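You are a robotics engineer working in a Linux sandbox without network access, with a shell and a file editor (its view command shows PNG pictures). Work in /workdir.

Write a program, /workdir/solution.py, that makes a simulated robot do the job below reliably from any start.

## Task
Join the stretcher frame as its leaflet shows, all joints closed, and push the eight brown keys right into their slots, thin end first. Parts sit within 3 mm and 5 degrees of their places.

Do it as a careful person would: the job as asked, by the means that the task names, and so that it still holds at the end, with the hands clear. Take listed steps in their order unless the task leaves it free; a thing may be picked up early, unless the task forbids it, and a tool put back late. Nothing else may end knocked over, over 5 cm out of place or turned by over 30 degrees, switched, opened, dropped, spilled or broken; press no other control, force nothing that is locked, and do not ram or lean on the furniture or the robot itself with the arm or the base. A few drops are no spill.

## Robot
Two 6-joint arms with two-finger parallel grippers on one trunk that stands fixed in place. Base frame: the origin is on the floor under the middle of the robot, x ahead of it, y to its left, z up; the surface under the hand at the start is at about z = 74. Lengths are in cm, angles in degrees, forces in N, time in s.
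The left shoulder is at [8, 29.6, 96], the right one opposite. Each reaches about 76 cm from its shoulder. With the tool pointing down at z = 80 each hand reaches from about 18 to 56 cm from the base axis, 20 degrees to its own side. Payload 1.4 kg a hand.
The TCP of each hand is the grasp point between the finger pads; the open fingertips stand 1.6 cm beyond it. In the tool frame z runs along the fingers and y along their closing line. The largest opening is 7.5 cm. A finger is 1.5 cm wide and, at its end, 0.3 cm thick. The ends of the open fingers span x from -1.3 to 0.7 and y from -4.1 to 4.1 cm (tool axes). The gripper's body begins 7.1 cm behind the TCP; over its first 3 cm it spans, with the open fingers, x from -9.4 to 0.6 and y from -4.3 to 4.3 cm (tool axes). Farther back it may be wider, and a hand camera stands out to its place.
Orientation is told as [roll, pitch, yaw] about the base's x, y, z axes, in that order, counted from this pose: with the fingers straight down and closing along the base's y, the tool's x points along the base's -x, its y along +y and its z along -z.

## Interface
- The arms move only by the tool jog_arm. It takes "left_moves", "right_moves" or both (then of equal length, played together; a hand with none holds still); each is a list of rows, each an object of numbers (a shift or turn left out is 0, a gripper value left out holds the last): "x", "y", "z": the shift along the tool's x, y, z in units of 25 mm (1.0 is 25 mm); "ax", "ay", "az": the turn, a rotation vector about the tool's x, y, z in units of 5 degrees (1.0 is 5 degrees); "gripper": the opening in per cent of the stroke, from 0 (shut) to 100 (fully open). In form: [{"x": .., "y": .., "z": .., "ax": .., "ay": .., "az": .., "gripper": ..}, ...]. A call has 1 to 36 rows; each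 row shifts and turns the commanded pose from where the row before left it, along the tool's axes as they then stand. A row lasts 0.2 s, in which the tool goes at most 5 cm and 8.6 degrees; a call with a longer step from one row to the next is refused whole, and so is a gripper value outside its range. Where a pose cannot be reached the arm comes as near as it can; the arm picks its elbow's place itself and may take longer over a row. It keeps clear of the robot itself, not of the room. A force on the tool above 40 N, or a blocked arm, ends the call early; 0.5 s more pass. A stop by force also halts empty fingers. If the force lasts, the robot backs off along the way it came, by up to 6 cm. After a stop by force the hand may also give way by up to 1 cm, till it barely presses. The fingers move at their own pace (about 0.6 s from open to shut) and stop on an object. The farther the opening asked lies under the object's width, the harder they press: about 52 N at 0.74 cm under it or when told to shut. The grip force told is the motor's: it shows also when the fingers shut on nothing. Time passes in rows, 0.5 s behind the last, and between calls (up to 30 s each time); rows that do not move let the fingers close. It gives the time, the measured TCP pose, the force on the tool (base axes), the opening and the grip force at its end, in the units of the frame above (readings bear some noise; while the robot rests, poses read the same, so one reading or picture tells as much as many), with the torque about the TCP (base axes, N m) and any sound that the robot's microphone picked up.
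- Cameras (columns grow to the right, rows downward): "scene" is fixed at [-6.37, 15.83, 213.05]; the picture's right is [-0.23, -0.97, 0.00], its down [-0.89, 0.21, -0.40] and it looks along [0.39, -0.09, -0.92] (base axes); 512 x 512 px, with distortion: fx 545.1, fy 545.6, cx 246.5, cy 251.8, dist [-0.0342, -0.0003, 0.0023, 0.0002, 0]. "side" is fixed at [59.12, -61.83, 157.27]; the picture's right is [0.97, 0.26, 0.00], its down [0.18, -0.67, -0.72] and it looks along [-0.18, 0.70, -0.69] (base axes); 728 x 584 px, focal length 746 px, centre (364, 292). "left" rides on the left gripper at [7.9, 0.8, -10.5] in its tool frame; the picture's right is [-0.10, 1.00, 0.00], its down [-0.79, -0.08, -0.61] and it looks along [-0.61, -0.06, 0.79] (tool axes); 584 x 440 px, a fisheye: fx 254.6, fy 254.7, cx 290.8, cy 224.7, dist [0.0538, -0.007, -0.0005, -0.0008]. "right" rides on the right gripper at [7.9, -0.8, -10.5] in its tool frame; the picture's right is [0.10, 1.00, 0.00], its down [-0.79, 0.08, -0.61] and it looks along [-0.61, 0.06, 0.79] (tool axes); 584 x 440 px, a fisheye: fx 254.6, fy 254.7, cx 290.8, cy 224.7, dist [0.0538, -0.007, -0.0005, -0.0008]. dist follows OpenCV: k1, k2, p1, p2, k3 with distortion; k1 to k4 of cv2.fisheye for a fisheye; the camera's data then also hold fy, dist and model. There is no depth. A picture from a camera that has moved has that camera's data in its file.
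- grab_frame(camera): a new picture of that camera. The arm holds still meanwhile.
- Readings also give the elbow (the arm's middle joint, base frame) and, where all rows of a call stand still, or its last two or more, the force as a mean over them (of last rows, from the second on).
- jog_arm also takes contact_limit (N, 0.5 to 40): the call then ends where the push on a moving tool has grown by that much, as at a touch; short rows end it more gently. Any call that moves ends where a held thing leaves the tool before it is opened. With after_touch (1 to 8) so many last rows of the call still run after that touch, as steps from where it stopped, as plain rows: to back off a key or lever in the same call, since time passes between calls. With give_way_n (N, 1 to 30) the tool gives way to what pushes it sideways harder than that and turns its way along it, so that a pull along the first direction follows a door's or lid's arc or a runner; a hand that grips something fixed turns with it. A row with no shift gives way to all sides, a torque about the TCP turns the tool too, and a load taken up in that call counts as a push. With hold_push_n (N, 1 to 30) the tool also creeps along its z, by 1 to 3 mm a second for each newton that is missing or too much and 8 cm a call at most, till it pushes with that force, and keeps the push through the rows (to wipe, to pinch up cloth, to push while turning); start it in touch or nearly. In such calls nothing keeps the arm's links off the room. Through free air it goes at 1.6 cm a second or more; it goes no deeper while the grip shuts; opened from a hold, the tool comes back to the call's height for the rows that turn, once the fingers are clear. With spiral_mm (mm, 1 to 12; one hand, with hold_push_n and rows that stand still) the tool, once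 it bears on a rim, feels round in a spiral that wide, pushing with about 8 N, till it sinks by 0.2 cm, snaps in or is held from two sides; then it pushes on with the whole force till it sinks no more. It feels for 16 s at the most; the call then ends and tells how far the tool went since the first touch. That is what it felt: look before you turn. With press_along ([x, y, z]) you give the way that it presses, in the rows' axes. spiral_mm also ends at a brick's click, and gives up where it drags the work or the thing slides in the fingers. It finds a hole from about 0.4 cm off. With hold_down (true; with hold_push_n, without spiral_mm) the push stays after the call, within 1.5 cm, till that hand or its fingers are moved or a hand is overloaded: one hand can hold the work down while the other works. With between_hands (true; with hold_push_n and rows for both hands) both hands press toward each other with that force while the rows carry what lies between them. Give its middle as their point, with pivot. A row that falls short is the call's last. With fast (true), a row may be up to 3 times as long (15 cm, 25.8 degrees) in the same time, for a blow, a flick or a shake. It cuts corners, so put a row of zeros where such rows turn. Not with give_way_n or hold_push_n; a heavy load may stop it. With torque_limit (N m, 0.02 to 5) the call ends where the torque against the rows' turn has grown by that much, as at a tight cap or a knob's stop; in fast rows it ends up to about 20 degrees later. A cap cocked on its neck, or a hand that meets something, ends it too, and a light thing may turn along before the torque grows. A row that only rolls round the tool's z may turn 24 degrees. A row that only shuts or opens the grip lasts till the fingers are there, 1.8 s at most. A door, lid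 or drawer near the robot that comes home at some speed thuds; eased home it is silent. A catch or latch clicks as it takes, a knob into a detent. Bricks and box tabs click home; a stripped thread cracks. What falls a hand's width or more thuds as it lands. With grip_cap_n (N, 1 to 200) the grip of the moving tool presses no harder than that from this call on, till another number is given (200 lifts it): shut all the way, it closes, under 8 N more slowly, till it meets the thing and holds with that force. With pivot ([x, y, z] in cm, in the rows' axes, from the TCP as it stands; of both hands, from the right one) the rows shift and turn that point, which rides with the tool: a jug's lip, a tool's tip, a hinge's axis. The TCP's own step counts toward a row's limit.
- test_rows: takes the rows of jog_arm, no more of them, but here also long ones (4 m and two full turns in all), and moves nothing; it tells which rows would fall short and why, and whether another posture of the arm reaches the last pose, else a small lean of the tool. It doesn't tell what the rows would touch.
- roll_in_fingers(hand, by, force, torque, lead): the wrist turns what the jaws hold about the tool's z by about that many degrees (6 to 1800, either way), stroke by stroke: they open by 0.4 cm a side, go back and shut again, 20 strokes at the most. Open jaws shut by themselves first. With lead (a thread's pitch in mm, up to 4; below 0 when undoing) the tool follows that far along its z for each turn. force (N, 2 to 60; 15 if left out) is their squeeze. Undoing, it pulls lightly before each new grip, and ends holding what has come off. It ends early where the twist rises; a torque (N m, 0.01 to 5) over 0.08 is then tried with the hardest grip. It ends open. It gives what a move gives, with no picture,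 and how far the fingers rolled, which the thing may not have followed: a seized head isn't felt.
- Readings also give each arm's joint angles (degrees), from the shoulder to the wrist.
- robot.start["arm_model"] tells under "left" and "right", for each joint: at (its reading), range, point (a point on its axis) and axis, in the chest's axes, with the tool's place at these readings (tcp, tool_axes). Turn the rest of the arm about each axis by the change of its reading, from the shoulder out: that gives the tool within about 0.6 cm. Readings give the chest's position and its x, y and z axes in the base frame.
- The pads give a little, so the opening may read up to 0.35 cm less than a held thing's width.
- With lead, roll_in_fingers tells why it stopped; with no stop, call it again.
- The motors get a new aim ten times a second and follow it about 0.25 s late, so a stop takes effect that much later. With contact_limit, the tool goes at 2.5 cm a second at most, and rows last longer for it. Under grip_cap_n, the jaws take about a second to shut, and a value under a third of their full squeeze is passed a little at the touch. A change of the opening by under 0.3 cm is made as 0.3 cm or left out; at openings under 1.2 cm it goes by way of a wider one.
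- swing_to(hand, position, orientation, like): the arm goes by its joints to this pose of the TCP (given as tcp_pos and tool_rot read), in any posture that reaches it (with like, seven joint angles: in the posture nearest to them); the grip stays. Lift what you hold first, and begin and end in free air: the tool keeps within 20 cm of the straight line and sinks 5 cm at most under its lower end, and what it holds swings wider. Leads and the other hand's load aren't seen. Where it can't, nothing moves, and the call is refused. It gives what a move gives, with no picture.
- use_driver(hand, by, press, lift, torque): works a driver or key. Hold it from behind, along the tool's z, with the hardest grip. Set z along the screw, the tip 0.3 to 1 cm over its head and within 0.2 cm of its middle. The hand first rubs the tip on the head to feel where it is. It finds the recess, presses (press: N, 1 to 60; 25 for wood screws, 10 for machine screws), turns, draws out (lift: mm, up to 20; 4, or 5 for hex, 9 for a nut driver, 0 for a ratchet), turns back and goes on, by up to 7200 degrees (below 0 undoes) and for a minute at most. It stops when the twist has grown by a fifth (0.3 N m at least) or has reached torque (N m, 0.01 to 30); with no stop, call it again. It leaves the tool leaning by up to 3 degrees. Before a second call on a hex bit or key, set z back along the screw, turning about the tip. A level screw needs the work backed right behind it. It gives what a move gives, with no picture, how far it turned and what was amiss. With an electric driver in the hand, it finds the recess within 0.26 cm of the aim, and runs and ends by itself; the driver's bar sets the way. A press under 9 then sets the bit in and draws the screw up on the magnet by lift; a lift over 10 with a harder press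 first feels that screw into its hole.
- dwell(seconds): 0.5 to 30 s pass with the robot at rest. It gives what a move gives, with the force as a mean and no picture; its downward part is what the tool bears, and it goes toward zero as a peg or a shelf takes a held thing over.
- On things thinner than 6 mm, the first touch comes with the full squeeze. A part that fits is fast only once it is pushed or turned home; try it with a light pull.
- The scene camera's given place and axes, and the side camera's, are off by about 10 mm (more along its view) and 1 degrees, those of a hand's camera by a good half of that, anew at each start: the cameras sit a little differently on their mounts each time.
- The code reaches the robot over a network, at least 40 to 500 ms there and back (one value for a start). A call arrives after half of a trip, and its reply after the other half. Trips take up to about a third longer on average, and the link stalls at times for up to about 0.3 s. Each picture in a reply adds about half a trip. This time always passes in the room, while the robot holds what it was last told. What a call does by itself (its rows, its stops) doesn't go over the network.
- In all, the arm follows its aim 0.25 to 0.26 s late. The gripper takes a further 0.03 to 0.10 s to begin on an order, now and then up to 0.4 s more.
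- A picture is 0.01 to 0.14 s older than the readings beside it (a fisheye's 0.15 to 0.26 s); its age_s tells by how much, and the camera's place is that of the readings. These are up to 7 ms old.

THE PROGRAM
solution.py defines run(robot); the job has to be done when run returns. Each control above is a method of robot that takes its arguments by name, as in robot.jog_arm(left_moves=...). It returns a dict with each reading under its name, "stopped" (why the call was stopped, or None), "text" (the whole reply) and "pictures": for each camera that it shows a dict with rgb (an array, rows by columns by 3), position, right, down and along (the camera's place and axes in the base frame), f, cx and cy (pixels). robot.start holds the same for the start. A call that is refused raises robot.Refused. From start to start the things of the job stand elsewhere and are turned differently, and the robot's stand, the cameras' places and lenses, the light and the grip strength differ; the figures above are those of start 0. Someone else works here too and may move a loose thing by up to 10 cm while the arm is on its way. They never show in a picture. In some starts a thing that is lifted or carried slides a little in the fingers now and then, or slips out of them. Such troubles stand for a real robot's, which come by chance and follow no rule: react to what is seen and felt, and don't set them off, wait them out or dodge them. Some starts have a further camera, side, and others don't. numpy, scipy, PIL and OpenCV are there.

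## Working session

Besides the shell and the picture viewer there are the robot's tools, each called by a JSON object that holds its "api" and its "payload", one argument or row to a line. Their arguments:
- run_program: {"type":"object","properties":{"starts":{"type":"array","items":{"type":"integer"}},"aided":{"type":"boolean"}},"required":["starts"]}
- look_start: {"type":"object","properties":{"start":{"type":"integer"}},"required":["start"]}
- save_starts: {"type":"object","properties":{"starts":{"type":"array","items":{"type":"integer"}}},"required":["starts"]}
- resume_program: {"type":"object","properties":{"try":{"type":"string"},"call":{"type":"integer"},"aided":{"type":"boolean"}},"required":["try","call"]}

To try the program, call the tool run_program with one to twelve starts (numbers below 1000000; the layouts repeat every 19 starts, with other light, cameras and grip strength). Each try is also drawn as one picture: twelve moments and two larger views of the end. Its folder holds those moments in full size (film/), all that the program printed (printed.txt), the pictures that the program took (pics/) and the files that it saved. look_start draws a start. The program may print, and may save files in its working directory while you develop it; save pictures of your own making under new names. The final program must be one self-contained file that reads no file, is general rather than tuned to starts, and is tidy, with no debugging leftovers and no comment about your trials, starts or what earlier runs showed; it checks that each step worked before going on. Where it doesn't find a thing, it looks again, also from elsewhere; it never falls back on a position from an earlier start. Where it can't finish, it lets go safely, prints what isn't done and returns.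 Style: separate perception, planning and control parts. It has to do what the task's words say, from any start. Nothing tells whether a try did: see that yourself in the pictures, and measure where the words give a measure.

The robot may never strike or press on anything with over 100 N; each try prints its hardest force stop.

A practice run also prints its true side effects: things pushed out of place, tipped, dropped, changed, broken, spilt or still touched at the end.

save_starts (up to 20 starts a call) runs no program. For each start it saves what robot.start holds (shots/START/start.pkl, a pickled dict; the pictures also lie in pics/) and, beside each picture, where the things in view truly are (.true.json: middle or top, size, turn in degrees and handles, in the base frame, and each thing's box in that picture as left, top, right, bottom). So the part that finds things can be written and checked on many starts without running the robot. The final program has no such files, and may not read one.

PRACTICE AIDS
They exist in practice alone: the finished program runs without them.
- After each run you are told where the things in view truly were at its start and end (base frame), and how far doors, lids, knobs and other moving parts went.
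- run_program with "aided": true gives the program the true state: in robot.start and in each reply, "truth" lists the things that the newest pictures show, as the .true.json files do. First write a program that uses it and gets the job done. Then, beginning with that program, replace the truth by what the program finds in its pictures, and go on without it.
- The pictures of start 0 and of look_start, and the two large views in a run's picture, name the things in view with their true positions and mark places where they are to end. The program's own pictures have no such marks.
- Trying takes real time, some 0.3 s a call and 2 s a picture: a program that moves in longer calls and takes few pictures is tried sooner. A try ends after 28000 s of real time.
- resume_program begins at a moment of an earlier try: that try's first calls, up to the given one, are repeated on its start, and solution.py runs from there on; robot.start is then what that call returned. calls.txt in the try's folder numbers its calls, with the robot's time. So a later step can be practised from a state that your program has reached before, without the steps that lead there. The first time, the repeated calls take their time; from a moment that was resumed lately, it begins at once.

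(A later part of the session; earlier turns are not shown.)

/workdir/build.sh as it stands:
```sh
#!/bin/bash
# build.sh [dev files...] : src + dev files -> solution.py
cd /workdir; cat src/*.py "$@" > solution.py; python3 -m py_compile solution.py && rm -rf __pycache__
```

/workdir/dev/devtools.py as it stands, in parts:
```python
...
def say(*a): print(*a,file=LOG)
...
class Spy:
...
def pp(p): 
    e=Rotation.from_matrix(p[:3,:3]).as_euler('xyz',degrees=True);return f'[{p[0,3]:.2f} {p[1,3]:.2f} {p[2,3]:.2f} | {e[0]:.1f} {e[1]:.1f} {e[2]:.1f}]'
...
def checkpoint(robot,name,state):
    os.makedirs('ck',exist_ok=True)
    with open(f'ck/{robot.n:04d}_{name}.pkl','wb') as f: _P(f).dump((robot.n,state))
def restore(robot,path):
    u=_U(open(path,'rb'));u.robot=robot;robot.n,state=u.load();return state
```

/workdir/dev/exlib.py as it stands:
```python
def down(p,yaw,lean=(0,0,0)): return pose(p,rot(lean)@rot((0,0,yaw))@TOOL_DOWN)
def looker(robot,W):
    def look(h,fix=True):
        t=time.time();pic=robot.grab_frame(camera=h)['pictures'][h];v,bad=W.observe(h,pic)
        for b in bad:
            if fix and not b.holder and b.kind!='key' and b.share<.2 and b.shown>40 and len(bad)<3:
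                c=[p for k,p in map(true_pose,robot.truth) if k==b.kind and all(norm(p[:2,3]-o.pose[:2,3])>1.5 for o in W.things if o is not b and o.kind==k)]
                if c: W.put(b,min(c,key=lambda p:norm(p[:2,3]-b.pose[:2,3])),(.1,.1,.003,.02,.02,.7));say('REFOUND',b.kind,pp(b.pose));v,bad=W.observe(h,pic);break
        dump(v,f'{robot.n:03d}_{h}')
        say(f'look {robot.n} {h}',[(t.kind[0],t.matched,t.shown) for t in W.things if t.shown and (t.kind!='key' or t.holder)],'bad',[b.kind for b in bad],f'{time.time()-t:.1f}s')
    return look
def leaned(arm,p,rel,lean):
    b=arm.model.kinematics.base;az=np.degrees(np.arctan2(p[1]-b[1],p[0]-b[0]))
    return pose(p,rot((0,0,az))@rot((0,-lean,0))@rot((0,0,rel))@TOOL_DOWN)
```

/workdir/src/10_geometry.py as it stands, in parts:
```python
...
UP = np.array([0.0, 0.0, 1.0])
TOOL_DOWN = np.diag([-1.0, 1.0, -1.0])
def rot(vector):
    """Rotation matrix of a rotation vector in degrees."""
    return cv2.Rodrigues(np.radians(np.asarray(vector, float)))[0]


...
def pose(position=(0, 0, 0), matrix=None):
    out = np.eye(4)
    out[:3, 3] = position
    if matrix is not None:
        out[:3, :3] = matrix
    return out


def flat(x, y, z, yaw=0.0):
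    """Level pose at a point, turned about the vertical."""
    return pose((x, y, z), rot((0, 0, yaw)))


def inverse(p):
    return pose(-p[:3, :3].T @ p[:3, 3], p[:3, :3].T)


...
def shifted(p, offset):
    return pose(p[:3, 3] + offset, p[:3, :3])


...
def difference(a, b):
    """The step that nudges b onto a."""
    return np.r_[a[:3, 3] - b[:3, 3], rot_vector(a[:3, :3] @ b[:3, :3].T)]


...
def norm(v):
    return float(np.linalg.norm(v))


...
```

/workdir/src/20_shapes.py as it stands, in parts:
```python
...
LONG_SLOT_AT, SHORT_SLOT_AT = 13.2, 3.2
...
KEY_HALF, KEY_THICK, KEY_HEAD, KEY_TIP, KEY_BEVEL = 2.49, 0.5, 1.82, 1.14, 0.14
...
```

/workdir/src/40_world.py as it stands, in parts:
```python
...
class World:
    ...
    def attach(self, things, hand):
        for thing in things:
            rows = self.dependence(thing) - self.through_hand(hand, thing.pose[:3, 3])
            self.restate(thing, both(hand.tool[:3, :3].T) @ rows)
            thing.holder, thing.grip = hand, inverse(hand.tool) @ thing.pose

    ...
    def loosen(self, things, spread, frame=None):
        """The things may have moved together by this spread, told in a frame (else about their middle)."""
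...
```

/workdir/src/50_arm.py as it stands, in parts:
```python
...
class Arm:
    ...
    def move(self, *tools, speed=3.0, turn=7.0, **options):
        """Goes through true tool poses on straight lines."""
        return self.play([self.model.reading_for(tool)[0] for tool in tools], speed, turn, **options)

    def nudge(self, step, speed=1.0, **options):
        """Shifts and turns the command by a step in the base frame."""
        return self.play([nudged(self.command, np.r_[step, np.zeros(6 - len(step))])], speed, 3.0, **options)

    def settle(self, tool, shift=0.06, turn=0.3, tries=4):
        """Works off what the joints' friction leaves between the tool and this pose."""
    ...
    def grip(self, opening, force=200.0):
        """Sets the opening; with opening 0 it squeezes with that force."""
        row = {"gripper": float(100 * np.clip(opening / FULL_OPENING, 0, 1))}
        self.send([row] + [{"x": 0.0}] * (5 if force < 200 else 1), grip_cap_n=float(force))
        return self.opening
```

```bash
cd /workdir && cat runs/010_start14/log.txt | cut -c1-230 | grep -v '^look.*bad \[\]'
```

```text
   #79 l n=2 t=96.1 p=[29.87, 29.94, 91.72] r=[-0.5, -1.8, 0.7] F=[-0.4, -0.1, -0.3] w=0.0 g=38.4 {'grip_cap_n': 200.0} 
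   #80 r n=2 t=97.4 p=[36.47, -7.66, 80.64] r=[1.6, -1.9, -0.6] F=[1.6, 0.7, -1.2] w=0.0 g=38.2 {'grip_cap_n': 200.0} 
   #81 r n=17 t=101.5 p=[49.9, -7.91, 82.43] r=[-15.1, -9.2, 84.9] F=[-2.8, -1.6, 0.7] w=0.0 g=38.4  
   #82 l n=19 t=106.0 p=[25.45, -9.22, 82.69] r=[16.1, -28.5, -94.8] F=[-0.4, 1.9, 0.7] w=0.0 g=38.3  
   #84 l n=9 t=109.0 p=[26.3, -8.76, 77.3] r=[16.1, -28.6, -93.9] F=[-0.5, 0.1, 0.6] w=0.0 g=39.0  
   #85 l n=1 t=109.9 p=[26.3, -8.73, 77.16] r=[16.4, -28.6, -94.0] F=[-0.5, 0.4, 0.3] w=0.0 g=38.3  
   #86 r n=9 t=112.4 p=[48.25, -7.75, 77.18] r=[-15.0, -9.0, 86.1] F=[-0.8, -0.5, 0.1] w=0.0 g=38.2  
   #87 r n=1 t=113.4 p=[48.14, -7.52, 76.7] r=[-15.2, -9.1, 86.5] F=[-1.6, -0.6, 0.2] w=0.0 g=38.4  
   #88 r n=1 t=114.3 p=[48.35, -7.26, 76.93] r=[-15.5, -9.3, 86.7] F=[-1.9, -1.0, -0.5] w=0.0 g=38.1  
   #89 r n=1 t=115.2 p=[48.08, -7.43, 76.83] r=[-15.1, -9.0, 86.6] F=[1.8, 0.6, -0.9] w=0.0 g=37.9  
   #90 r n=1 t=116.1 p=[48.08, -7.44, 76.82] r=[-15.1, -9.0, 86.6] F=[2.3, 1.0, -0.5] w=0.0 g=38.1  
look 92 left [('l', 28, 28), ('l', 170, 179), ('s', 135, 154), ('r', 69, 82)] bad ['key', 'key', 'key', 'key'] 1.4s
   #93 r n=1 t=118.1 p=[47.81, -7.53, 76.8] r=[-14.9, -8.9, 86.7] F=[2.2, 0.3, -0.4] w=0.0 g=38.7  
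   L [-0.1, 1.2, 0.6] [26.28, -8.7, 77.11]
look 94 left [('l', 30, 30), ('l', 168, 176), ('s', 135, 153), ('r', 69, 82)] bad ['key', 'key', 'key', 'key'] 1.2s
rel [0.05 0.27 0.01 | -0.0 0.0 1.9]
   #95 r n=1 t=119.6 p=[47.61, -7.52, 76.87] r=[-15.1, -8.9, 86.6] F=[-1.1, -1.1, -0.2] w=0.0 g=38.6  
   L [-0.3, -0.1, 1.0] [26.28, -8.69, 77.11]
look 96 left [('l', 31, 31), ('l', 164, 172), ('s', 136, 152), ('r', 66, 81)] bad ['key', 'key', 'key', 'key', 'key'] 1.2s
rel [0.07 0.28 0.00 | -0.0 0.0 2.1]
   #97 r n=1 t=121.1 p=[47.45, -7.48, 76.95] r=[-15.4, -8.8, 86.6] F=[2.9, 1.2, -0.4] w=0.0 g=38.7  
   L [-0.8, 0.6, 1.5] [26.29, -8.71, 77.1]
look 98 left [('l', 31, 31), ('l', 162, 168), ('s', 136, 155), ('r', 67, 81)] bad ['key', 'key', 'key', 'key', 'key'] 1.3s
rel [0.04 0.32 0.00 | -0.1 0.0 2.0]
   #99 r n=1 t=122.7 p=[47.19, -7.56, 76.94] r=[-15.4, -8.7, 86.6] F=[3.2, -0.3, 0.3] w=0.0 g=38.0  
   L [0.0, -0.3, -0.1] [26.29, -8.71, 77.1]
look 100 left [('l', 33, 33), ('l', 155, 157), ('s', 140, 160), ('r', 68, 82)] bad ['key', 'key', 'key', 'key', 'key'] 1.3s
rel [0.06 0.32 0.00 | -0.1 0.0 2.1]
   #101 r n=1 t=124.3 p=[46.86, -7.56, 76.97] r=[-15.4, -8.6, 86.6] F=[2.6, 0.1, -0.2] w=0.0 g=38.4  
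   L [0.7, 0.5, 0.4] [26.29, -8.71, 77.09]
look 102 left [('l', 35, 35), ('l', 150, 153), ('s', 146, 167), ('r', 68, 82)] bad ['key', 'key', 'key', 'key', 'key'] 1.3s
rel [0.07 0.34 0.00 | -0.1 0.0 2.2]
   #103 r n=1 t=125.8 p=[46.64, -7.6, 76.97] r=[-15.4, -8.6, 86.6] F=[2.4, 0.6, 0.5] w=0.0 g=38.0  
   L [0.0, 0.4, 0.6] [26.29, -8.7, 77.09]
   #104 r n=1 t=126.7 p=[46.53, -7.59, 77.03] r=[-16.0, -8.7, 86.7] F=[4.5, 0.5, -1.3] w=0.0 g=37.7  
   L [-1.3, 0.9, 1.0] [26.25, -8.72, 77.08]
   #105 r n=1 t=127.6 p=[46.39, -7.56, 77.15] r=[-16.4, -8.7, 86.8] F=[4.2, 0.9, -2.0] w=0.0 g=38.0  
   L [-1.9, 0.2, 1.3] [26.18, -8.72, 77.06]
   #106 r n=1 t=128.5 p=[46.27, -7.5, 77.2] r=[-16.8, -8.7, 86.9] F=[4.3, 0.0, -0.9] w=0.0 g=38.3  
   L [-1.5, -0.5, 0.8] [26.11, -8.72, 77.06]
   #107 r n=1 t=129.4 p=[46.11, -7.51, 77.24] r=[-17.2, -8.8, 87.0] F=[5.5, -0.3, -1.3] w=0.0 g=38.0  
   L [-1.7, -0.1, 1.1] [26.04, -8.72, 77.02]
   #108 r n=1 t=130.3 p=[45.98, -7.46, 77.29] r=[-17.6, -8.8, 87.1] F=[5.0, 0.2, -1.3] w=0.0 g=38.0  
   L [-2.4, 0.3, 1.1] [25.96, -8.7, 76.97]
   #109 r n=1 t=131.2 p=[45.81, -7.43, 77.32] r=[-18.0, -8.9, 87.2] F=[5.4, 0.0, -1.4] w=0.0 g=37.8  
   L [-2.2, 0.8, 0.5] [25.86, -8.69, 76.94]
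   #110 r n=1 t=132.1 p=[45.74, -7.41, 77.43] r=[-18.4, -8.9, 87.3] F=[5.6, 0.3, -0.7] w=0.0 g=37.9  
   L [-3.2, 1.3, 1.6] [25.82, -8.69, 76.92]
   #111 r n=1 t=133.1 p=[45.63, -7.37, 77.48] r=[-19.0, -9.0, 87.4] F=[7.4, 0.8, -1.4] w=0.0 g=38.1  
   L [-3.4, 1.7, 1.8] [25.77, -8.68, 76.92]
   #112 r n=1 t=133.9 p=[45.54, -7.38, 77.62] r=[-19.6, -9.0, 87.5] F=[6.7, -0.6, -2.0] w=0.0 g=38.4  
   L [-3.7, 1.3, 2.6] [25.75, -8.68, 76.92]
   #113 r n=1 t=134.9 p=[45.49, -7.33, 77.62] r=[-20.1, -9.0, 87.7] F=[8.6, -0.5, -0.7] w=0.0 g=38.0  
   L [-3.9, 1.0, 3.5] [25.73, -8.67, 76.91]
look 114 left [('l', 10, 19), ('l', 16, 159), ('s', 68, 161), ('r', 34, 78)] bad ['long', 'long', 'short', 'key', 'key', 'key', 'key', 'key', 'key', 'rack', 'key'] 1.4s
REFOUND long [29.10 10.20 75.70 | 0.0 0.0 -92.0]
rel [1.07 0.56 -0.01 | -0.1 0.0 3.4]
   #116 r n=5 t=138.3 p=[46.06, -7.55, 77.19] r=[-15.7, -8.8, 86.5] F=[-0.8, -1.7, 0.4] w=0.0 g=37.9  
   #117 l n=2 t=139.4 p=[25.27, -8.66, 76.96] r=[16.1, -28.6, -94.1] F=[1.0, -2.3, -0.6] w=0.0 g=39.0  
   #118 r n=4 t=140.9 p=[45.99, -7.73, 82.05] r=[-15.8, -8.7, 86.4] F=[-0.1, 0.0, -0.7] w=0.0 g=38.0  
   #119 l n=20 t=145.6 p=[29.83, 24.82, 89.75] r=[-0.8, -1.7, 0.6] F=[-0.2, 0.3, 0.6] w=0.0 g=38.9  
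   #120 r n=2 t=146.9 p=[46.01, -7.73, 82.12] r=[-15.8, -8.8, 86.4] F=[-0.3, 1.1, -1.4] w=4.98 g=0.1 {'grip_cap_n': 200.0} 
   #121 r n=16 t=150.8 p=[36.02, -7.32, 80.74] r=[1.1, -1.9, -0.3] F=[0.4, 1.5, -0.5] w=4.98 g=0.0  
rel [0.08 0.18 -0.00 | -0.1 0.0 1.2]
   #123 r n=7 t=153.5 p=[35.49, -7.39, 76.06] r=[1.6, -2.1, -2.1] F=[-0.3, 0.0, 0.7] w=4.98 g=0.0  
   #124 r n=1 t=154.4 p=[35.5, -7.3, 75.76] r=[1.6, -1.8, -2.4] F=[-1.0, -0.5, 1.1] w=4.98 g=0.1  
   #125 r n=1 t=155.3 p=[35.47, -7.26, 75.79] r=[1.6, -1.8, -2.3] F=[-0.1, 0.9, -0.3] w=4.98 g=0.1  
   #126 r n=1 t=156.2 p=[35.33, -7.29, 75.76] r=[1.5, -1.7, -2.4] F=[2.0, 0.3, -0.5] w=4.98 g=0.1  
   #127 r n=1 t=157.0 p=[35.29, -7.28, 75.86] r=[1.7, -1.7, -2.4] F=[-0.6, -0.7, -1.3] w=4.98 g=0.0  
   #128 r n=2 t=158.3 p=[35.3, -7.15, 75.93] r=[1.7, -2.0, -2.2] F=[-0.8, -1.2, -0.5] w=3.15 g=55.5 {'grip_cap_n': 200.0} 
   #130 r n=1 t=159.8 p=[35.87, -7.07, 75.94] r=[1.8, -2.3, -2.2] F=[-2.1, -1.3, -0.8] w=3.15 g=54.6  
rel [0.06 0.09 0.09 | 0.2 0.1 0.5] long [29.45 10.50 75.70 | 0.0 0.0 -91.0]
   #132 r n=1 t=161.3 p=[36.35, -7.08, 76.0] r=[1.8, -2.3, -2.4] F=[-1.5, -0.5, 0.9] w=3.15 g=54.5  
rel [0.04 -0.03 0.14 | 0.2 0.1 -0.4] long [29.73 10.54 75.70 | 0.0 0.0 -90.3]
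   #134 r n=1 t=162.9 p=[36.92, -7.1, 75.93] r=[1.8, -2.3, -2.5] F=[-1.1, -0.8, -0.4] w=3.15 g=55.3  
rel [0.06 -0.16 0.07 | 0.1 0.1 -1.2] long [30.01 10.55 75.70 | 0.0 0.0 -89.5]
   #136 r n=2 t=164.6 p=[36.31, -7.07, 75.92] r=[2.2, -2.3, -2.4] F=[2.3, 0.6, 2.1] w=3.15 g=54.8  
rel [0.04 -0.12 0.03 | 0.4 0.1 -0.7] long [29.74 10.45 75.70 | -0.0 0.0 -90.2]
   #138 r n=2 t=166.3 p=[35.45, -7.12, 75.88] r=[2.0, -2.0, -2.3] F=[2.8, 1.2, 0.7] w=3.15 g=54.9  
rel [0.03 0.07 -0.01 | 0.3 0.4 0.7] long [29.31 10.40 75.70 | -0.0 0.0 -91.5]
   #140 r n=2 t=168.2 p=[35.4, -7.12, 75.89] r=[2.0, -2.0, -2.3] F=[1.7, 1.4, -0.9] w=5.45 g=0.1 {'grip_cap_n': 200.0} 
   #141 r n=4 t=169.9 p=[35.34, -7.27, 80.74] r=[1.9, -1.9, -2.3] F=[0.0, 0.3, -0.8] w=5.45 g=0.1  
rel [0.06 0.08 0.00 | -0.0 0.0 0.6]
   #143 r n=2 t=171.8 p=[35.44, -7.27, 80.82] r=[2.0, -1.9, -2.4] F=[-0.5, -0.3, -0.1] w=3.15 g=0.0 {'grip_cap_n': 200.0} 
   #144 r n=17 t=175.9 p=[39.33, -16.9, 80.23] r=[-2.2, -0.6, 94.6] F=[1.4, 2.5, -1.2] w=3.15 g=0.0  
   #146 r n=5 t=178.1 p=[39.41, -17.04, 78.01] r=[-2.3, -0.4, 94.5] F=[-0.8, -0.6, -0.1] w=3.15 g=0.1  
   #148 r n=2 t=179.6 p=[39.47, -17.07, 77.42] r=[-2.4, -0.4, 94.4] F=[-0.9, -0.3, -0.1] w=3.15 g=0.1  
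   #149 r n=1 t=180.5 p=[39.47, -17.0, 77.37] r=[-2.3, -0.4, 94.5] F=[-2.2, 0.2, 3.5] w=3.15 g=0.0  
   #150 r n=1 t=181.4 p=[39.41, -16.93, 77.37] r=[-2.4, 0.0, 94.8] F=[-0.3, -0.3, 3.1] w=3.15 g=0.1  
   #151 r n=1 t=182.3 p=[39.43, -16.95, 77.34] r=[-2.4, 0.4, 94.8] F=[-2.1, -0.5, 5.4] w=3.15 g=0.0  
   #152 r n=1 t=183.3 p=[39.47, -16.99, 77.33] r=[-2.2, 0.3, 94.7] F=[0.6, 0.7, 8.1] w=3.15 g=0.1  
err [-0.04 -0.06  0.08 -0.62  0.05  0.13]
   #154 r n=2 t=185.1 p=[39.65, -16.94, 77.32] r=[-2.5, 0.1, 94.6] F=[-1.3, -0.7, 3.8] w=1.6 g=54.8 {'grip_cap_n': 200.0} 
[1.39 -0.18 1.57 | -179.4 -0.3 -4.8] [40.31 -18.74 75.87 | 0.8 -0.2 -78.6] [40.2, -18.7, 76.1]
   #156 r n=8 t=187.8 p=[39.59, -17.18, 81.65] r=[-2.7, 0.1, 94.4] F=[0.7, -0.2, -0.8] w=1.6 g=55.1  
look 157 right [('l', 168, 173), ('l', 9, 19), ('s', 29, 40), ('k', 38, 48), ('r', 229, 251)] bad ['long'] 1.1s
[1.38 -0.13 1.57 | -179.6 -0.5 -3.7] [40.22 -18.91 80.11 | 0.6 0.0 -80.0] [40.0, -18.8, 80.3]
   #158 r n=18 t=192.7 p=[35.1, -2.35, 81.72] r=[2.4, -1.4, -6.9] F=[-1.4, -1.3, 0.0] w=1.6 g=54.7  
   #160 r n=8 t=195.4 p=[35.2, -2.03, 77.39] r=[2.4, -1.4, -6.9] F=[0.8, -0.3, 0.5] w=1.6 g=54.7  
krel ('[-1.12 0.15 0.20 | 0.1 0.2 -0.2]', '[34.22 -3.10 75.90 | 0.1 0.2 178.4]', [34.3, -3.2, 76.1])
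   #162 r n=3 t=197.3 p=[34.57, -2.08, 77.02] r=[2.1, -1.1, -6.7] F=[1.9, 0.7, 0.1] w=1.6 g=54.9  
   #163 r n=1 t=198.2 p=[34.82, -1.91, 77.28] r=[2.8, -1.4, -6.7] F=[-1.3, -1.4, -0.4] w=1.6 g=54.5  
   #164 r n=1 t=199.1 p=[34.85, -1.82, 77.29] r=[2.9, -1.4, -7.0] F=[0.7, 0.6, 0.1] w=1.6 g=54.9  
   #165 r n=1 t=199.9 p=[34.74, -1.87, 77.27] r=[2.5, -1.2, -6.9] F=[-0.8, -0.6, 0.4] w=1.6 g=55.1  
   #166 r n=1 t=200.8 p=[34.65, -1.89, 77.12] r=[2.4, -1.1, -6.9] F=[-1.0, -0.4, 0.7] w=1.6 g=55.0  
krel ('[-0.58 0.06 -0.03 | 0.2 -0.1 -0.3]', '[33.68 -3.00 75.67 | 0.2 -0.1 178.3]', [33.7, -3.1, 75.9]) [1.39 -0.12 1.56 | -179.6 -0.4 -3.5]
   #168 r n=1 t=202.2 p=[34.36, -2.07, 76.98] r=[2.5, -1.1, -6.8] F=[1.3, 1.2, 0.0] w=1.6 g=54.7  
   #169 r n=1 t=203.2 p=[34.42, -1.87, 77.15] r=[2.6, -1.3, -6.7] F=[0.7, -0.8, -1.2] w=1.6 g=55.0  
   #170 r n=1 t=204.1 p=[34.37, -1.74, 77.16] r=[2.7, -1.3, -6.6] F=[0.0, -1.3, 0.0] w=1.6 g=55.2  
   #171 r n=1 t=205.0 p=[34.36, -1.73, 77.18] r=[2.7, -1.3, -6.6] F=[-0.3, -1.1, -0.3] w=1.6 g=55.2  
   #172 r n=1 t=205.9 p=[34.37, -1.75, 77.18] r=[2.6, -1.3, -6.6] F=[0.2, 1.0, -0.4] w=1.6 g=54.9  
krel ('[-0.25 -0.09 -0.02 | 0.0 -0.0 -0.0]', '[33.37 -2.83 75.67 | -0.0 -0.0 178.6]', [33.4, -2.9, 75.8]) [1.39 -0.12 1.56 | -179.6 -0.3 -3.5]
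   #174 r n=1 t=207.5 p=[34.05, -1.87, 77.28] r=[2.5, -1.2, -6.5] F=[1.5, 0.3, -0.9] w=1.6 g=54.9  
krel ('[0.08 0.08 0.06 | 0.2 -0.2 -0.1]', '[33.06 -2.98 75.75 | 0.2 -0.2 178.5]', [33.1, -3.1, 75.9]) long [29.35 10.39 75.70 | -0.0 0.0 -91.3]
   #176 r n=1 t=208.9 p=[33.73, -1.81, 77.21] r=[2.6, -1.3, -6.5] F=[2.3, 1.2, -0.6] w=1.6 g=54.9  
krel ('[0.14 0.01 -0.01 | 0.2 -0.0 0.0]', '[32.78 -2.91 75.69 | 0.2 -0.0 178.3]', [32.8, -3.0, 75.9]) long [29.22 10.40 75.70 | -0.0 0.0 -91.7]
   #178 r n=1 t=210.5 p=[33.39, -1.76, 77.22] r=[2.7, -1.4, -6.5] F=[3.0, 1.1, 0.1] w=1.6 g=55.0  
krel ('[0.13 -0.08 -0.01 | 0.2 -0.1 0.3]', '[32.46 -2.86 75.69 | 0.2 -0.1 178.1]', [32.5, -3.0, 75.9]) long [29.02 10.40 75.70 | -0.0 0.0 -92.3]
   #180 r n=1 t=212.0 p=[33.07, -1.83, 77.23] r=[2.7, -1.4, -6.5] F=[2.3, 1.2, -1.0] w=1.6 g=54.3  
krel ('[0.13 -0.04 -0.01 | 0.3 -0.2 0.8]', '[32.14 -2.94 75.69 | 0.3 -0.2 178.0]', [32.2, -3.0, 75.9]) long [28.83 10.40 75.70 | -0.0 0.0 -92.8]
   #182 r n=1 t=213.6 p=[32.72, -1.79, 77.23] r=[2.6, -1.4, -6.4] F=[2.6, 1.6, -0.7] w=1.6 g=55.4  
krel ('[0.13 -0.07 -0.01 | 0.6 -0.3 1.3]', '[31.79 -2.92 75.69 | 0.6 -0.3 177.9]', [31.9, -3.0, 75.9]) long [28.62 10.42 75.70 | -0.0 0.0 -93.4]
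   #184 r n=1 t=215.1 p=[32.35, -1.88, 77.22] r=[2.7, -1.4, -6.5] F=[1.4, 1.3, 0.2] w=1.6 g=54.8  
look 185 right [('l', 30, 30), ('l', 231, 271), ('s', 61, 112), ('s', 83, 84), ('b', 93, 96), ('k', 21, 23), ('r', 172, 193)] bad ['short'] 1.5s
krel ('[0.11 -0.03 -0.01 | 0.7 -0.2 1.9]', '[31.43 -3.00 75.69 | 0.7 -0.3 177.8]', [31.5, -3.1, 75.9]) long [28.41 10.42 75.70 | -0.0 0.0 -94.1]
   #186 r n=1 t=216.7 p=[32.04, -1.87, 77.22] r=[2.7, -1.4, -6.4] F=[1.6, 1.9, -1.4] w=1.6 g=55.3  
look 187 right [('l', 30, 30), ('l', 225, 265), ('s', 59, 113), ('s', 81, 84), ('b', 91, 92), ('k', 22, 23), ('r', 172, 190)] bad ['short'] 1.3s
krel ('[0.11 -0.06 -0.01 | 0.9 -0.3 2.4]', '[31.13 -3.00 75.68 | 0.9 -0.3 177.8]', [31.2, -3.1, 75.9]) long [28.22 10.42 75.70 | -0.0 0.0 -94.6]
   #188 r n=1 t=218.3 p=[31.7, -1.89, 77.26] r=[2.7, -1.4, -6.5] F=[1.5, 1.1, -0.7] w=1.6 g=55.0  
krel ('[0.09 -0.03 0.00 | 1.0 -0.2 2.7]', '[30.80 -3.03 75.70 | 1.0 -0.2 177.5]', [30.8, -3.2, 75.9]) long [28.03 10.46 75.70 | -0.0 0.0 -95.2]
   #190 r n=1 t=219.9 p=[31.32, -1.92, 77.17] r=[2.6, -1.3, -6.5] F=[2.4, 1.7, -1.2] w=1.6 g=55.1  
look 191 right [('l', 27, 28), ('l', 215, 222), ('s', 59, 115), ('s', 81, 84), ('b', 88, 89), ('k', 23, 25), ('r', 161, 181)] bad ['short'] 1.6s
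krel ('[0.08 -0.05 -0.08 | 1.0 -0.2 3.4]', '[30.43 -3.05 75.61 | 1.0 -0.2 177.4]', [30.4, -3.2, 75.8]) long [27.82 10.45 75.70 | -0.0 0.0 -96.0]
```

```bash
cd /workdir
cat > dev/ex8.py <<'EOF'
def run(robot):
    robot=Spy(robot);W,A,long,short,F=restore(robot,'/workdir/runs/010_start14/ck/0142_pressed.pkl');L,R=A['left'],A['right'];look=looker(robot,W)
    key=[t for t in W.things if t.kind=='key'][0]
    def tk(): return min((t['centre'] for t in robot.truth if t['name']=='canvas key'),key=lambda c:norm(c-key.pose[:3,3]))
    G=pose((-2.2,0,1.6-0.5),rot((0,0,180))@TOOL_DOWN)
    R.grip(3.2);R.move(shifted(key.pose@G,(0,0,3)));look('right');T=shifted(key.pose@G,(0,0,1.1));R.move(T,speed=1);R.settle(T);look('right');R.nudge(difference(key.pose@G,R.tool)[:3],speed=.3);R.settle(key.pose@G,.1,.6);look('right');say('err',difference(R.tool,key.pose@G),pp(key.pose),tk())
    R.grip(0);W.attach([key],R.model);W.loosen([key],(.05,.1,.03,1,1,3),R.tool);look('right');say(pp(key.grip),pp(key.pose),tk())
    for i in range(5):
        R.nudge(np.array((0,0,.23)));say(pp(key.pose),tk())
    R.move(shifted(R.tool,(0,0,3.5)),speed=1);W.loosen([key],(.03,.02,.03,1,1,1),R.tool);look('right');say(pp(key.grip),pp(key.pose),tk())
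    def kgoal(depth,z=0): return long.pose@flat(LONG_SLOT_AT*np.sign(-long.pose[1,0]),1.6+KEY_HALF-depth,z,-90)
    def krel(): return pp(inverse(kgoal(0))@key.pose),pp(key.pose),tk()
    R.move(kgoal(-1,4.5)@inverse(key.grip));look('right');R.move(kgoal(-1.2)@inverse(key.grip),speed=1);look('right');say('krel',krel())
    d=kgoal(0)[:3,0]
    def step(a):
        e=difference(kgoal(0),key.pose);e[:3]-=d*(e[:3]@d)
        R.nudge(np.r_[d*a,0,0,0]+.7*e)
    for i in range(3):
        step(.3);look('right');say('krel',krel(),pp(key.grip))
    checkpoint(robot,'kaim',(W,A,long,short,F,key))
    for i in range(10):
        step(.35);W.loosen([long,short],(.2,.1,0,0,0,1));W.loosen([short],(.1,.1,0,0,0,.5));W.loosen([key],(.05,.02,.05,.5,1,.5),R.tool);look('right');say('krel',krel(),'long',pp(long.pose))
        checkpoint(robot,'kin',(W,A,long,short,F,key))
EOF
./build.sh dev/devtools.py dev/exlib.py dev/ex8.py; ls runs/010_start14/ck
```

```text
0142_pressed.pkl
0173_kaim.pkl
0191_kin.pkl
```

{"api": "resume_program", "payload": {
  "try": "010_start14",
  "call": 142,
  "aided": true
}}

```text
start 14: the program ran to its end; ended at 220 s after 51 calls; force stops 0; side effects: frame key0 is still touched; picture: runs/011_start14/film.png
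truly, at the start (base frame, cm): stamped stretcher bar middle [62.6, 10.1, 75.7], turned -92.0 degrees; long stretcher bar middle [31.0, 9.9, 75.7], turned 92.0 degrees; short stretcher bar middle [47.4, -0.1, 75.7], turned 63.0 degrees; short stretcher bar middle [45.4, 30.0, 75.7], turned 121.0 degrees; cross brace middle [48.4, 19.1, 75.7], turned -100.0 degrees; canvas key middle [39.8, -18.7, 75.9], turned -174.0 degrees; canvas key middle [40.7, -26.7, 75.9], turned -174.0 degrees; canvas key middle [45.0, -18.2, 75.9], turned -174.0 degrees; canvas key middle [45.9, -26.1, 75.9], turned -174.0 degrees; canvas key middle [50.2, -17.6, 75.9], turned -174.0 degrees; canvas key middle [51.1, -25.5, 75.9], turned -174.0 degrees; canvas key middle [55.3, -17.0, 75.9], turned -174.0 degrees; canvas key middle [56.2, -24.9, 75.9], turned -174.0 degrees; key rest middle [48.1, -22.3, 74.8], turned -84.0 degrees; green small tube middle [49.4, -45.4, 75.4], turned -90.0 degrees; black small tube middle [54.6, -45.4, 75.4], turned -90.0 degrees
truly, at the end (base frame, cm): stamped stretcher bar middle [62.6, 10.1, 75.7], turned -92.0 degrees; long stretcher bar middle [27.6, 10.4, 75.7], turned 84.0 degrees; short stretcher bar middle [37.3, -8.2, 75.7], turned 89.0 degrees; short stretcher bar middle [45.4, 30.0, 75.7], turned 121.0 degrees; cross brace middle [48.4, 19.1, 75.7], turned -100.0 degrees; canvas key middle [30.2, -3.1, 75.5], turned 84.0 degrees; canvas key middle [40.7, -26.7, 75.9], turned -174.0 degrees; canvas key middle [45.0, -18.2, 75.9], turned -174.0 degrees; canvas key middle [45.9, -26.1, 75.9], turned -174.0 degrees; canvas key middle [50.2, -17.6, 75.9], turned -174.0 degrees; canvas key middle [51.1, -25.5, 75.9], turned -174.0 degrees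; canvas key middle [55.3, -17.0, 75.9], turned -174.0 degrees; canvas key middle [56.2, -24.9, 75.9], turned -174.0 degrees; key rest middle [48.1, -22.3, 74.8], turned -84.0 degrees; dipper cup middle [34.0, 51.5, 75.7], turned 90.0 degrees; dipper cup middle [42.0, 51.5, 75.7], turned 90.0 degrees
```

```bash
cd /workdir && cat runs/011_start14/log.txt | cut -c1-230 | grep -v '^look.*bad \[\]'
```

```text
   #143 r n=2 t=171.5 p=[35.43, -7.26, 80.83] r=[2.0, -1.9, -2.4] F=[-0.7, -0.6, 0.2] w=3.15 g=0.0 {'grip_cap_n': 200.0} 
   #144 r n=17 t=175.7 p=[39.18, -16.16, 79.86] r=[-2.0, -0.5, 94.4] F=[1.3, 0.1, 0.3] w=3.15 g=0.2  
   #146 r n=4 t=177.6 p=[39.3, -16.23, 78.21] r=[-2.6, -0.3, 94.4] F=[0.4, -0.6, 0.7] w=3.15 g=0.0  
   #147 r n=1 t=178.5 p=[39.41, -16.18, 77.93] r=[-2.5, -0.3, 94.4] F=[-0.9, -1.0, 0.8] w=3.15 g=0.0  
   #148 r n=1 t=179.4 p=[39.48, -16.09, 78.01] r=[-2.6, -0.4, 94.7] F=[-0.1, -0.3, 0.4] w=3.15 g=0.1  
   #149 r n=1 t=180.3 p=[39.47, -16.01, 78.06] r=[-2.2, -0.2, 94.7] F=[-0.8, -0.9, 0.5] w=3.15 g=0.0  
   #150 r n=1 t=181.2 p=[39.25, -16.02, 77.93] r=[-2.1, -0.1, 94.8] F=[1.0, 0.4, -0.3] w=3.15 g=0.0  
   #152 r n=7 t=183.7 p=[39.27, -15.91, 77.12] r=[-2.1, -0.1, 94.9] F=[-0.6, -0.8, 0.3] w=3.15 g=0.0  
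   #153 r n=1 t=184.6 p=[39.31, -15.9, 76.94] r=[-2.5, -0.2, 95.0] F=[0.0, -0.1, 0.7] w=3.15 g=0.1  
err [-0.02  0.03  0.01 -0.03 -0.14  0.17] [39.80 -18.77 75.87 | -0.0 -0.0 -83.5] [39.8, -18.7, 75.9]
   #155 r n=2 t=186.4 p=[39.34, -15.95, 76.89] r=[-2.4, -0.2, 94.9] F=[-0.9, -0.8, 0.2] w=1.65 g=54.6 {'grip_cap_n': 200.0} 
[2.25 -0.02 1.06 | -180.0 -0.2 -0.0] [39.82 -18.77 75.87 | 0.1 0.1 -83.4] [39.8, -18.7, 76.0]
   #157 r n=1 t=187.8 p=[39.35, -15.94, 76.98] r=[-2.4, -0.2, 94.9] F=[-0.2, 0.0, 0.7] w=1.65 g=55.0  
[39.83 -18.76 75.95 | 0.1 0.1 -83.4] [39.9, -18.7, 76.0]
   #158 r n=1 t=188.7 p=[39.39, -15.96, 77.1] r=[-2.3, -0.1, 94.9] F=[1.0, -0.3, -0.7] w=1.65 g=55.2  
[39.85 -18.76 76.07 | -0.0 0.0 -83.3] [39.9, -18.7, 76.1]
   #159 r n=1 t=189.6 p=[39.38, -15.94, 77.36] r=[-2.4, -0.2, 94.9] F=[1.0, 0.6, -1.7] w=1.65 g=54.6  
[39.85 -18.75 76.32 | 0.1 0.1 -83.3] [39.9, -18.7, 76.3]
   #160 r n=1 t=190.4 p=[39.37, -15.96, 77.61] r=[-2.4, -0.2, 94.9] F=[0.2, -0.6, -0.2] w=1.65 g=55.2  
[39.83 -18.76 76.57 | 0.1 0.1 -83.3] [39.9, -18.7, 76.6]
   #161 r n=1 t=191.3 p=[39.33, -15.96, 77.8] r=[-2.4, -0.2, 94.9] F=[-0.7, -0.4, -1.0] w=1.65 g=55.3  
[39.80 -18.77 76.76 | 0.1 0.1 -83.3] [39.8, -18.8, 76.8]
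   #162 r n=7 t=193.5 p=[39.26, -16.05, 81.2] r=[-2.4, -0.2, 94.9] F=[0.7, 0.9, -1.5] w=1.65 g=54.9  
[2.28 -0.05 1.07 | -179.8 -0.1 -0.6] [39.76 -18.85 80.13 | 0.1 -0.0 -82.7] [39.8, -18.8, 80.1]
   #164 r n=18 t=198.3 p=[36.02, -2.16, 81.31] r=[2.1, -2.1, -3.9] F=[-0.3, 0.3, 0.0] w=1.65 g=55.1  
   #166 r n=8 t=201.0 p=[36.13, -2.0, 76.89] r=[2.0, -2.0, -3.9] F=[-1.6, -0.8, 0.4] w=1.65 g=54.9  
krel ('[-1.13 0.13 0.21 | 0.1 -0.0 -0.1]', '[34.18 -3.08 75.90 | 0.1 -0.0 178.5]', [34.2, -3.1, 75.8])
   #168 r n=1 t=202.5 p=[35.9, -1.91, 76.7] r=[2.0, -2.0, -3.9] F=[1.3, 1.0, 0.5] w=1.65 g=55.3  
krel ('[-0.91 0.08 0.02 | 0.1 -0.2 -0.0]', '[33.96 -3.02 75.72 | 0.1 -0.2 178.5]', [34.0, -3.1, 75.6]) [2.28 -0.05 1.06 | -180.0 0.4 -0.8]
   #170 r n=1 t=203.9 p=[35.44, -1.92, 76.49] r=[2.1, -2.0, -3.8] F=[0.2, 0.9, -0.4] w=1.65 g=54.8  
krel ('[-0.43 0.12 -0.25 | 0.0 -0.4 0.1]', '[33.48 -3.05 75.45 | 0.0 -0.4 178.6]', [33.5, -3.1, 75.4]) [2.28 -0.05 1.05 | 180.0 0.5 -0.8]
   #172 r n=1 t=205.3 p=[35.21, -1.8, 76.56] r=[2.1, -2.0, -3.7] F=[1.6, 0.5, -0.8] w=1.65 g=54.9  
krel ('[-0.21 0.01 -0.18 | 0.1 -0.4 0.2]', '[33.26 -2.92 75.51 | 0.1 -0.4 178.7]', [33.3, -3.0, 75.4]) [2.28 -0.05 1.05 | 180.0 0.5 -0.8]
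   #174 r n=1 t=206.8 p=[34.95, -1.76, 76.74] r=[2.3, -2.5, -3.9] F=[1.9, 1.1, -1.1] w=1.65 g=54.9  
krel ('[0.03 -0.04 -0.04 | -0.1 0.1 0.0]', '[32.99 -2.86 75.66 | -0.1 0.1 178.5]', [33.0, -2.9, 75.6]) long [29.28 10.40 75.70 | 0.0 0.0 -91.5]
   #176 r n=1 t=208.2 p=[34.69, -1.71, 76.78] r=[2.4, -2.7, -3.8] F=[2.4, 1.1, -1.2] w=1.65 g=54.7  
krel ('[0.06 -0.10 -0.00 | -0.1 0.3 0.3]', '[32.76 -2.82 75.70 | -0.1 0.3 178.4]', [32.8, -2.9, 75.6]) long [29.15 10.40 75.70 | 0.0 0.0 -91.9]
   #178 r n=1 t=209.6 p=[34.33, -1.75, 76.8] r=[2.5, -2.7, -4.1] F=[1.8, 1.4, -1.0] w=1.65 g=54.9  
krel ('[0.05 -0.09 0.02 | -0.2 0.3 0.7]', '[32.40 -2.86 75.71 | -0.2 0.3 178.2]', [32.5, -2.9, 75.6]) long [28.94 10.41 75.70 | 0.0 0.0 -92.5]
   #180 r n=1 t=211.0 p=[34.03, -1.73, 76.86] r=[2.3, -2.6, -4.6] F=[2.5, 1.7, -1.6] w=1.65 g=55.3  
krel ('[0.06 -0.13 0.09 | 0.1 0.1 0.6]', '[32.09 -2.83 75.79 | 0.1 0.1 177.5]', [32.1, -3.0, 75.7]) long [28.76 10.43 75.70 | -0.0 0.0 -93.0]
   #182 r n=1 t=212.5 p=[33.69, -1.89, 76.75] r=[2.2, -2.4, -5.0] F=[1.6, 0.9, -0.4] w=1.65 g=54.7  
krel ('[0.06 -0.04 0.02 | 0.3 -0.0 0.7]', '[31.78 -2.96 75.71 | 0.2 -0.0 177.2]', [31.9, -3.0, 75.6]) long [28.56 10.42 75.70 | -0.0 0.0 -93.5]
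   #184 r n=1 t=213.8 p=[33.24, -1.91, 76.7] r=[2.1, -2.4, -5.3] F=[2.5, 1.5, -0.4] w=1.65 g=55.3  
krel ('[0.05 -0.05 -0.05 | 0.5 -0.1 1.3]', '[31.31 -2.97 75.65 | 0.4 -0.1 176.9]', [31.4, -3.1, 75.5]) long [28.29 10.45 75.70 | -0.0 0.0 -94.4]
   #186 r n=1 t=215.2 p=[32.99, -2.01, 76.74] r=[2.7, -2.6, -6.5] F=[2.0, 1.3, -0.5] w=1.65 g=55.5  
look 187 right [('l', 31, 32), ('l', 210, 211), ('s', 71, 130), ('s', 82, 85), ('b', 98, 99), ('k', 24, 25), ('r', 175, 202)] bad ['short'] 1.1s
krel ('[0.05 -0.04 -0.05 | -0.0 0.2 0.7]', '[31.03 -3.00 75.64 | -0.0 0.2 175.8]', [31.1, -3.1, 75.5]) long [28.13 10.46 75.70 | -0.0 0.0 -94.9]
   #188 r n=1 t=216.7 p=[32.66, -1.99, 76.75] r=[2.5, -2.5, -6.7] F=[1.4, 1.4, -1.6] w=1.65 g=55.2  
krel ('[0.05 -0.05 -0.01 | 0.2 0.2 0.8]', '[30.74 -3.00 75.68 | 0.1 0.2 175.5]', [30.8, -3.1, 75.6]) long [27.93 10.47 75.70 | -0.0 0.0 -95.3]
   #190 r n=1 t=218.1 p=[32.3, -2.06, 76.73] r=[2.8, -2.3, -7.6] F=[1.8, 1.8, -0.5] w=1.65 g=55.4  
look 191 right [('l', 33, 34), ('l', 209, 212), ('s', 70, 128), ('s', 82, 84), ('b', 98, 99), ('k', 24, 25), ('r', 163, 187)] bad ['short'] 1.2s
krel ('[0.05 -0.03 -0.03 | 0.0 -0.0 0.7]', '[30.38 -3.04 75.66 | -0.0 -0.0 174.7]', [30.5, -3.1, 75.5]) long [27.74 10.48 75.70 | -0.0 0.0 -96.0]
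   #192 r n=1 t=219.6 p=[32.03, -2.04, 76.72] r=[2.7, -2.2, -7.9] F=[1.5, 0.7, -0.3] w=1.65 g=54.9  
look 193 right [('l', 33, 34), ('l', 211, 214), ('s', 64, 134), ('s', 83, 86), ('b', 95, 98), ('k', 24, 25), ('r', 158, 183)] bad ['short'] 1.2s
krel ('[0.05 -0.08 -0.02 | 0.0 -0.0 0.8]', '[30.12 -3.01 75.67 | -0.0 -0.0 174.4]', [30.2, -3.1, 75.5]) long [27.58 10.49 75.70 | -0.0 0.0 -96.4]
```

```bash
cd /workdir && cat > dev/ex9.py <<'EOF'
def run(robot):
    robot=Spy(robot);W,A,long,short,F,key=restore(robot,'/workdir/runs/011_start14/ck/0177_kin.pkl');L,R=A['left'],A['right'];look=looker(robot,W)
    def tk(): return min((t['centre'] for t in robot.truth if t['name']=='canvas key'),key=lambda c:norm(c-key.pose[:3,3]))
    def kgoal(depth,z=0): return long.pose@flat(LONG_SLOT_AT*np.sign(-long.pose[1,0]),1.6+KEY_HALF-depth,z,-90)
    def krel(): return pp(inverse(kgoal(0))@key.pose),pp(key.pose),tk()
    d=kgoal(0)[:3,0]
    def lk():
        W.loosen([long],(.2,.1,0,0,0,1));W.loosen([short],(.1,.1,0,0,0,.5));W.loosen([key],(.02,.02,.02,.3,.5,.5),R.tool);look('right');say('krel',krel(),'long',pp(long.pose))
    for i in range(12):
        R.nudge(d*.12+UP*.045);lk()
    checkpoint(robot,'scan',(W,A,long,short,F,key))
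EOF
./build.sh dev/devtools.py dev/exlib.py dev/ex9.py
```

```text
(no output)
```

{"api": "resume_program", "payload": {
  "try": "011_start14",
  "call": 177,
  "aided": true
}}

```text
start 14: the program ran to its end; ended at 225 s after 24 calls; force stops 0; side effects: frame key0 is still touched; picture: runs/012_start14/film.png
truly, at the start (base frame, cm): stamped stretcher bar middle [62.6, 10.1, 75.7], turned -92.0 degrees; long stretcher bar middle [31.0, 9.9, 75.7], turned 92.0 degrees; short stretcher bar middle [47.4, -0.1, 75.7], turned 63.0 degrees; short stretcher bar middle [45.4, 30.0, 75.7], turned 121.0 degrees; cross brace middle [48.4, 19.1, 75.7], turned -100.0 degrees; canvas key middle [39.8, -18.7, 75.9], turned -174.0 degrees; canvas key middle [40.7, -26.7, 75.9], turned -174.0 degrees; canvas key middle [45.0, -18.2, 75.9], turned -174.0 degrees; canvas key middle [45.9, -26.1, 75.9], turned -174.0 degrees; canvas key middle [50.2, -17.6, 75.9], turned -174.0 degrees; canvas key middle [51.1, -25.5, 75.9], turned -174.0 degrees; canvas key middle [55.3, -17.0, 75.9], turned -174.0 degrees; canvas key middle [56.2, -24.9, 75.9], turned -174.0 degrees; key rest middle [48.1, -22.3, 74.8], turned -84.0 degrees; green small tube middle [49.4, -45.4, 75.4], turned -90.0 degrees; black small tube middle [54.6, -45.4, 75.4], turned -90.0 degrees
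truly, at the end (base frame, cm): stamped stretcher bar middle [62.6, 10.1, 75.7], turned -92.0 degrees; long stretcher bar middle [28.7, 10.3, 75.8], turned 87.0 degrees; short stretcher bar middle [36.5, -8.3, 75.8], turned 88.0 degrees; short stretcher bar middle [45.4, 30.0, 75.7], turned 121.0 degrees; cross brace middle [48.4, 19.1, 75.7], turned -100.0 degrees; canvas key middle [31.5, -2.9, 76.0], turned 88.0 degrees; canvas key middle [40.7, -26.7, 75.9], turned -174.0 degrees; canvas key middle [45.0, -18.2, 75.9], turned -174.0 degrees; canvas key middle [45.9, -26.1, 75.9], turned -174.0 degrees; canvas key middle [50.2, -17.6, 75.9], turned -174.0 degrees; canvas key middle [51.1, -25.5, 75.9], turned -174.0 degrees; canvas key middle [55.3, -17.0, 75.9], turned -174.0 degrees; canvas key middle [56.2, -24.9, 75.9], turned -174.0 degrees; key rest middle [48.1, -22.3, 74.8], turned -84.0 degrees; dipper cup middle [34.0, 51.5, 75.7], turned 90.0 degrees; dipper cup middle [42.0, 51.5, 75.7], turned 90.0 degrees
```

```bash
cd /workdir && cat runs/012_start14/log.txt | cut -c1-230 | grep -v '^look.*bad \[\]'; ls runs/007_start14/pics | tr '\n' ' '
```

```text
   #178 r n=1 t=209.4 p=[34.38, -1.75, 76.83] r=[2.1, -2.4, -4.0] F=[0.9, 1.2, -1.6] w=1.65 g=54.8  
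krel ('[0.45 -0.06 0.08 | 0.2 0.0 -0.4]', '[32.47 -2.84 75.78 | 0.2 0.0 177.9]', [32.5, -2.9, 75.8]) long [29.21 10.40 75.70 | 0.0 0.0 -91.7]
   #180 r n=1 t=210.8 p=[34.37, -1.74, 76.85] r=[2.1, -2.6, -4.0] F=[1.7, 1.1, -1.2] w=1.65 g=55.1  
krel ('[0.44 -0.07 0.08 | 0.2 0.4 -0.5]', '[32.47 -2.83 75.77 | 0.2 0.4 177.8]', [32.5, -2.9, 75.8]) long [29.21 10.40 75.70 | 0.0 0.0 -91.7]
   #182 r n=1 t=212.3 p=[34.33, -1.73, 76.87] r=[2.1, -2.8, -4.0] F=[1.0, 1.2, -2.3] w=1.65 g=54.7  
krel ('[0.43 -0.07 0.07 | 0.2 0.8 -0.6]', '[32.45 -2.82 75.77 | 0.1 0.8 177.7]', [32.5, -2.9, 75.8]) long [29.20 10.41 75.70 | 0.0 0.0 -91.7]
   #184 r n=1 t=213.7 p=[34.28, -1.72, 76.91] r=[2.1, -2.9, -4.0] F=[1.9, 0.8, -1.9] w=1.65 g=55.4  
krel ('[0.45 -0.09 0.11 | 0.2 0.9 -0.5]', '[32.40 -2.82 75.80 | 0.2 0.9 177.7]', [32.5, -2.9, 75.8]) long [29.18 10.40 75.70 | 0.0 0.0 -91.8]
   #186 r n=1 t=215.1 p=[34.11, -1.75, 76.98] r=[2.2, -3.0, -4.0] F=[1.5, 0.7, -1.4] w=1.65 g=55.5  
krel ('[0.47 -0.10 0.14 | 0.2 1.1 -0.4]', '[32.25 -2.84 75.84 | 0.1 1.1 177.6]', [32.3, -2.9, 75.9]) long [29.08 10.38 75.70 | 0.0 0.0 -91.9]
   #188 r n=1 t=216.5 p=[33.97, -1.69, 76.98] r=[2.1, -3.0, -4.0] F=[1.7, 2.2, -2.6] w=1.65 g=55.0  
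krel ('[0.50 -0.13 0.13 | 0.2 1.2 -0.2]', '[32.12 -2.79 75.83 | 0.2 1.3 177.7]', [32.2, -2.9, 75.9]) long [29.02 10.41 75.70 | 0.0 0.0 -92.1]
   #190 r n=1 t=217.9 p=[33.95, -1.71, 76.98] r=[2.2, -3.1, -4.0] F=[1.9, 1.2, -2.0] w=1.65 g=55.5  
krel ('[0.51 -0.12 0.12 | 0.1 1.4 -0.2]', '[32.10 -2.80 75.82 | 0.1 1.4 177.7]', [32.1, -2.9, 75.9]) long [29.01 10.40 75.70 | 0.0 0.0 -92.1]
   #192 r n=1 t=219.3 p=[33.81, -1.72, 77.08] r=[2.2, -3.1, -4.1] F=[1.9, 1.0, -2.6] w=1.65 g=55.0  
krel ('[0.51 -0.13 0.20 | 0.2 1.3 -0.1]', '[31.97 -2.81 75.90 | 0.2 1.3 177.6]', [32.0, -2.9, 75.9]) long [28.92 10.39 75.70 | 0.0 0.0 -92.3]
   #194 r n=1 t=220.7 p=[33.67, -1.7, 77.04] r=[2.1, -3.1, -4.1] F=[1.3, 0.9, -2.7] w=1.65 g=55.4  
krel ('[0.50 -0.13 0.15 | 0.2 1.4 0.0]', '[31.83 -2.79 75.85 | 0.2 1.4 177.5]', [31.9, -2.9, 75.9]) long [28.82 10.43 75.70 | 0.0 0.0 -92.5]
   #196 r n=1 t=222.2 p=[33.55, -1.71, 77.13] r=[2.1, -3.1, -4.2] F=[1.0, 1.5, -2.5] w=1.65 g=54.9  
krel ('[0.51 -0.16 0.22 | 0.2 1.5 0.3]', '[31.72 -2.80 75.92 | 0.2 1.5 177.5]', [31.7, -2.9, 76.0]) long [28.77 10.40 75.70 | 0.0 0.0 -92.8]
   #198 r n=1 t=223.6 p=[33.4, -1.73, 77.12] r=[2.2, -3.1, -4.2] F=[1.3, 1.4, -1.9] w=1.65 g=55.0  
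krel ('[0.51 -0.15 0.20 | 0.2 1.5 0.6]', '[31.57 -2.84 75.90 | 0.2 1.5 177.6]', [31.6, -2.9, 76.0]) long [28.68 10.38 75.70 | 0.0 0.0 -93.0]
   #200 r n=1 t=225.0 p=[33.31, -1.69, 77.2] r=[2.1, -3.1, -4.0] F=[0.9, 0.4, -2.4] w=1.65 g=54.9  
krel ('[0.52 -0.20 0.26 | 0.2 1.5 0.9]', '[31.48 -2.80 75.97 | 0.2 1.5 177.8]', [31.5, -2.9, 76.0]) long [28.63 10.37 75.70 | 0.0 0.0 -93.1]
000_left.json 000_left.png 000_right.json 000_right.png 000_scene.json 000_scene.png 000_side.json 000_side.png 004_right.json 004_right.png 007_right.json 007_right.png 009_right.json 009_right.png 012_right.json 012_right.png 016_left.json 016_left.png 018_left.json 018_left.png 021_left.json 021_left.png 023_left.json 023_left.png 027_right.json 027_right.png 031_right.json 031_right.png 035_right.json 035_right.png 037_right.json 037_right.png 039_right.json 039_right.png 042_right.json 042_right.png 046_right.json 046_right.png 051_right.json 051_right.png 053_right.json 053_right.png 055_right.json 055_right.png 058_right.json 058_right.png 060_right.json 060_right.png 062_right.json 062_right.png 065_right.json 065_right.png 067_right.json 067_right.png 069_right.json 069_right.png 
```

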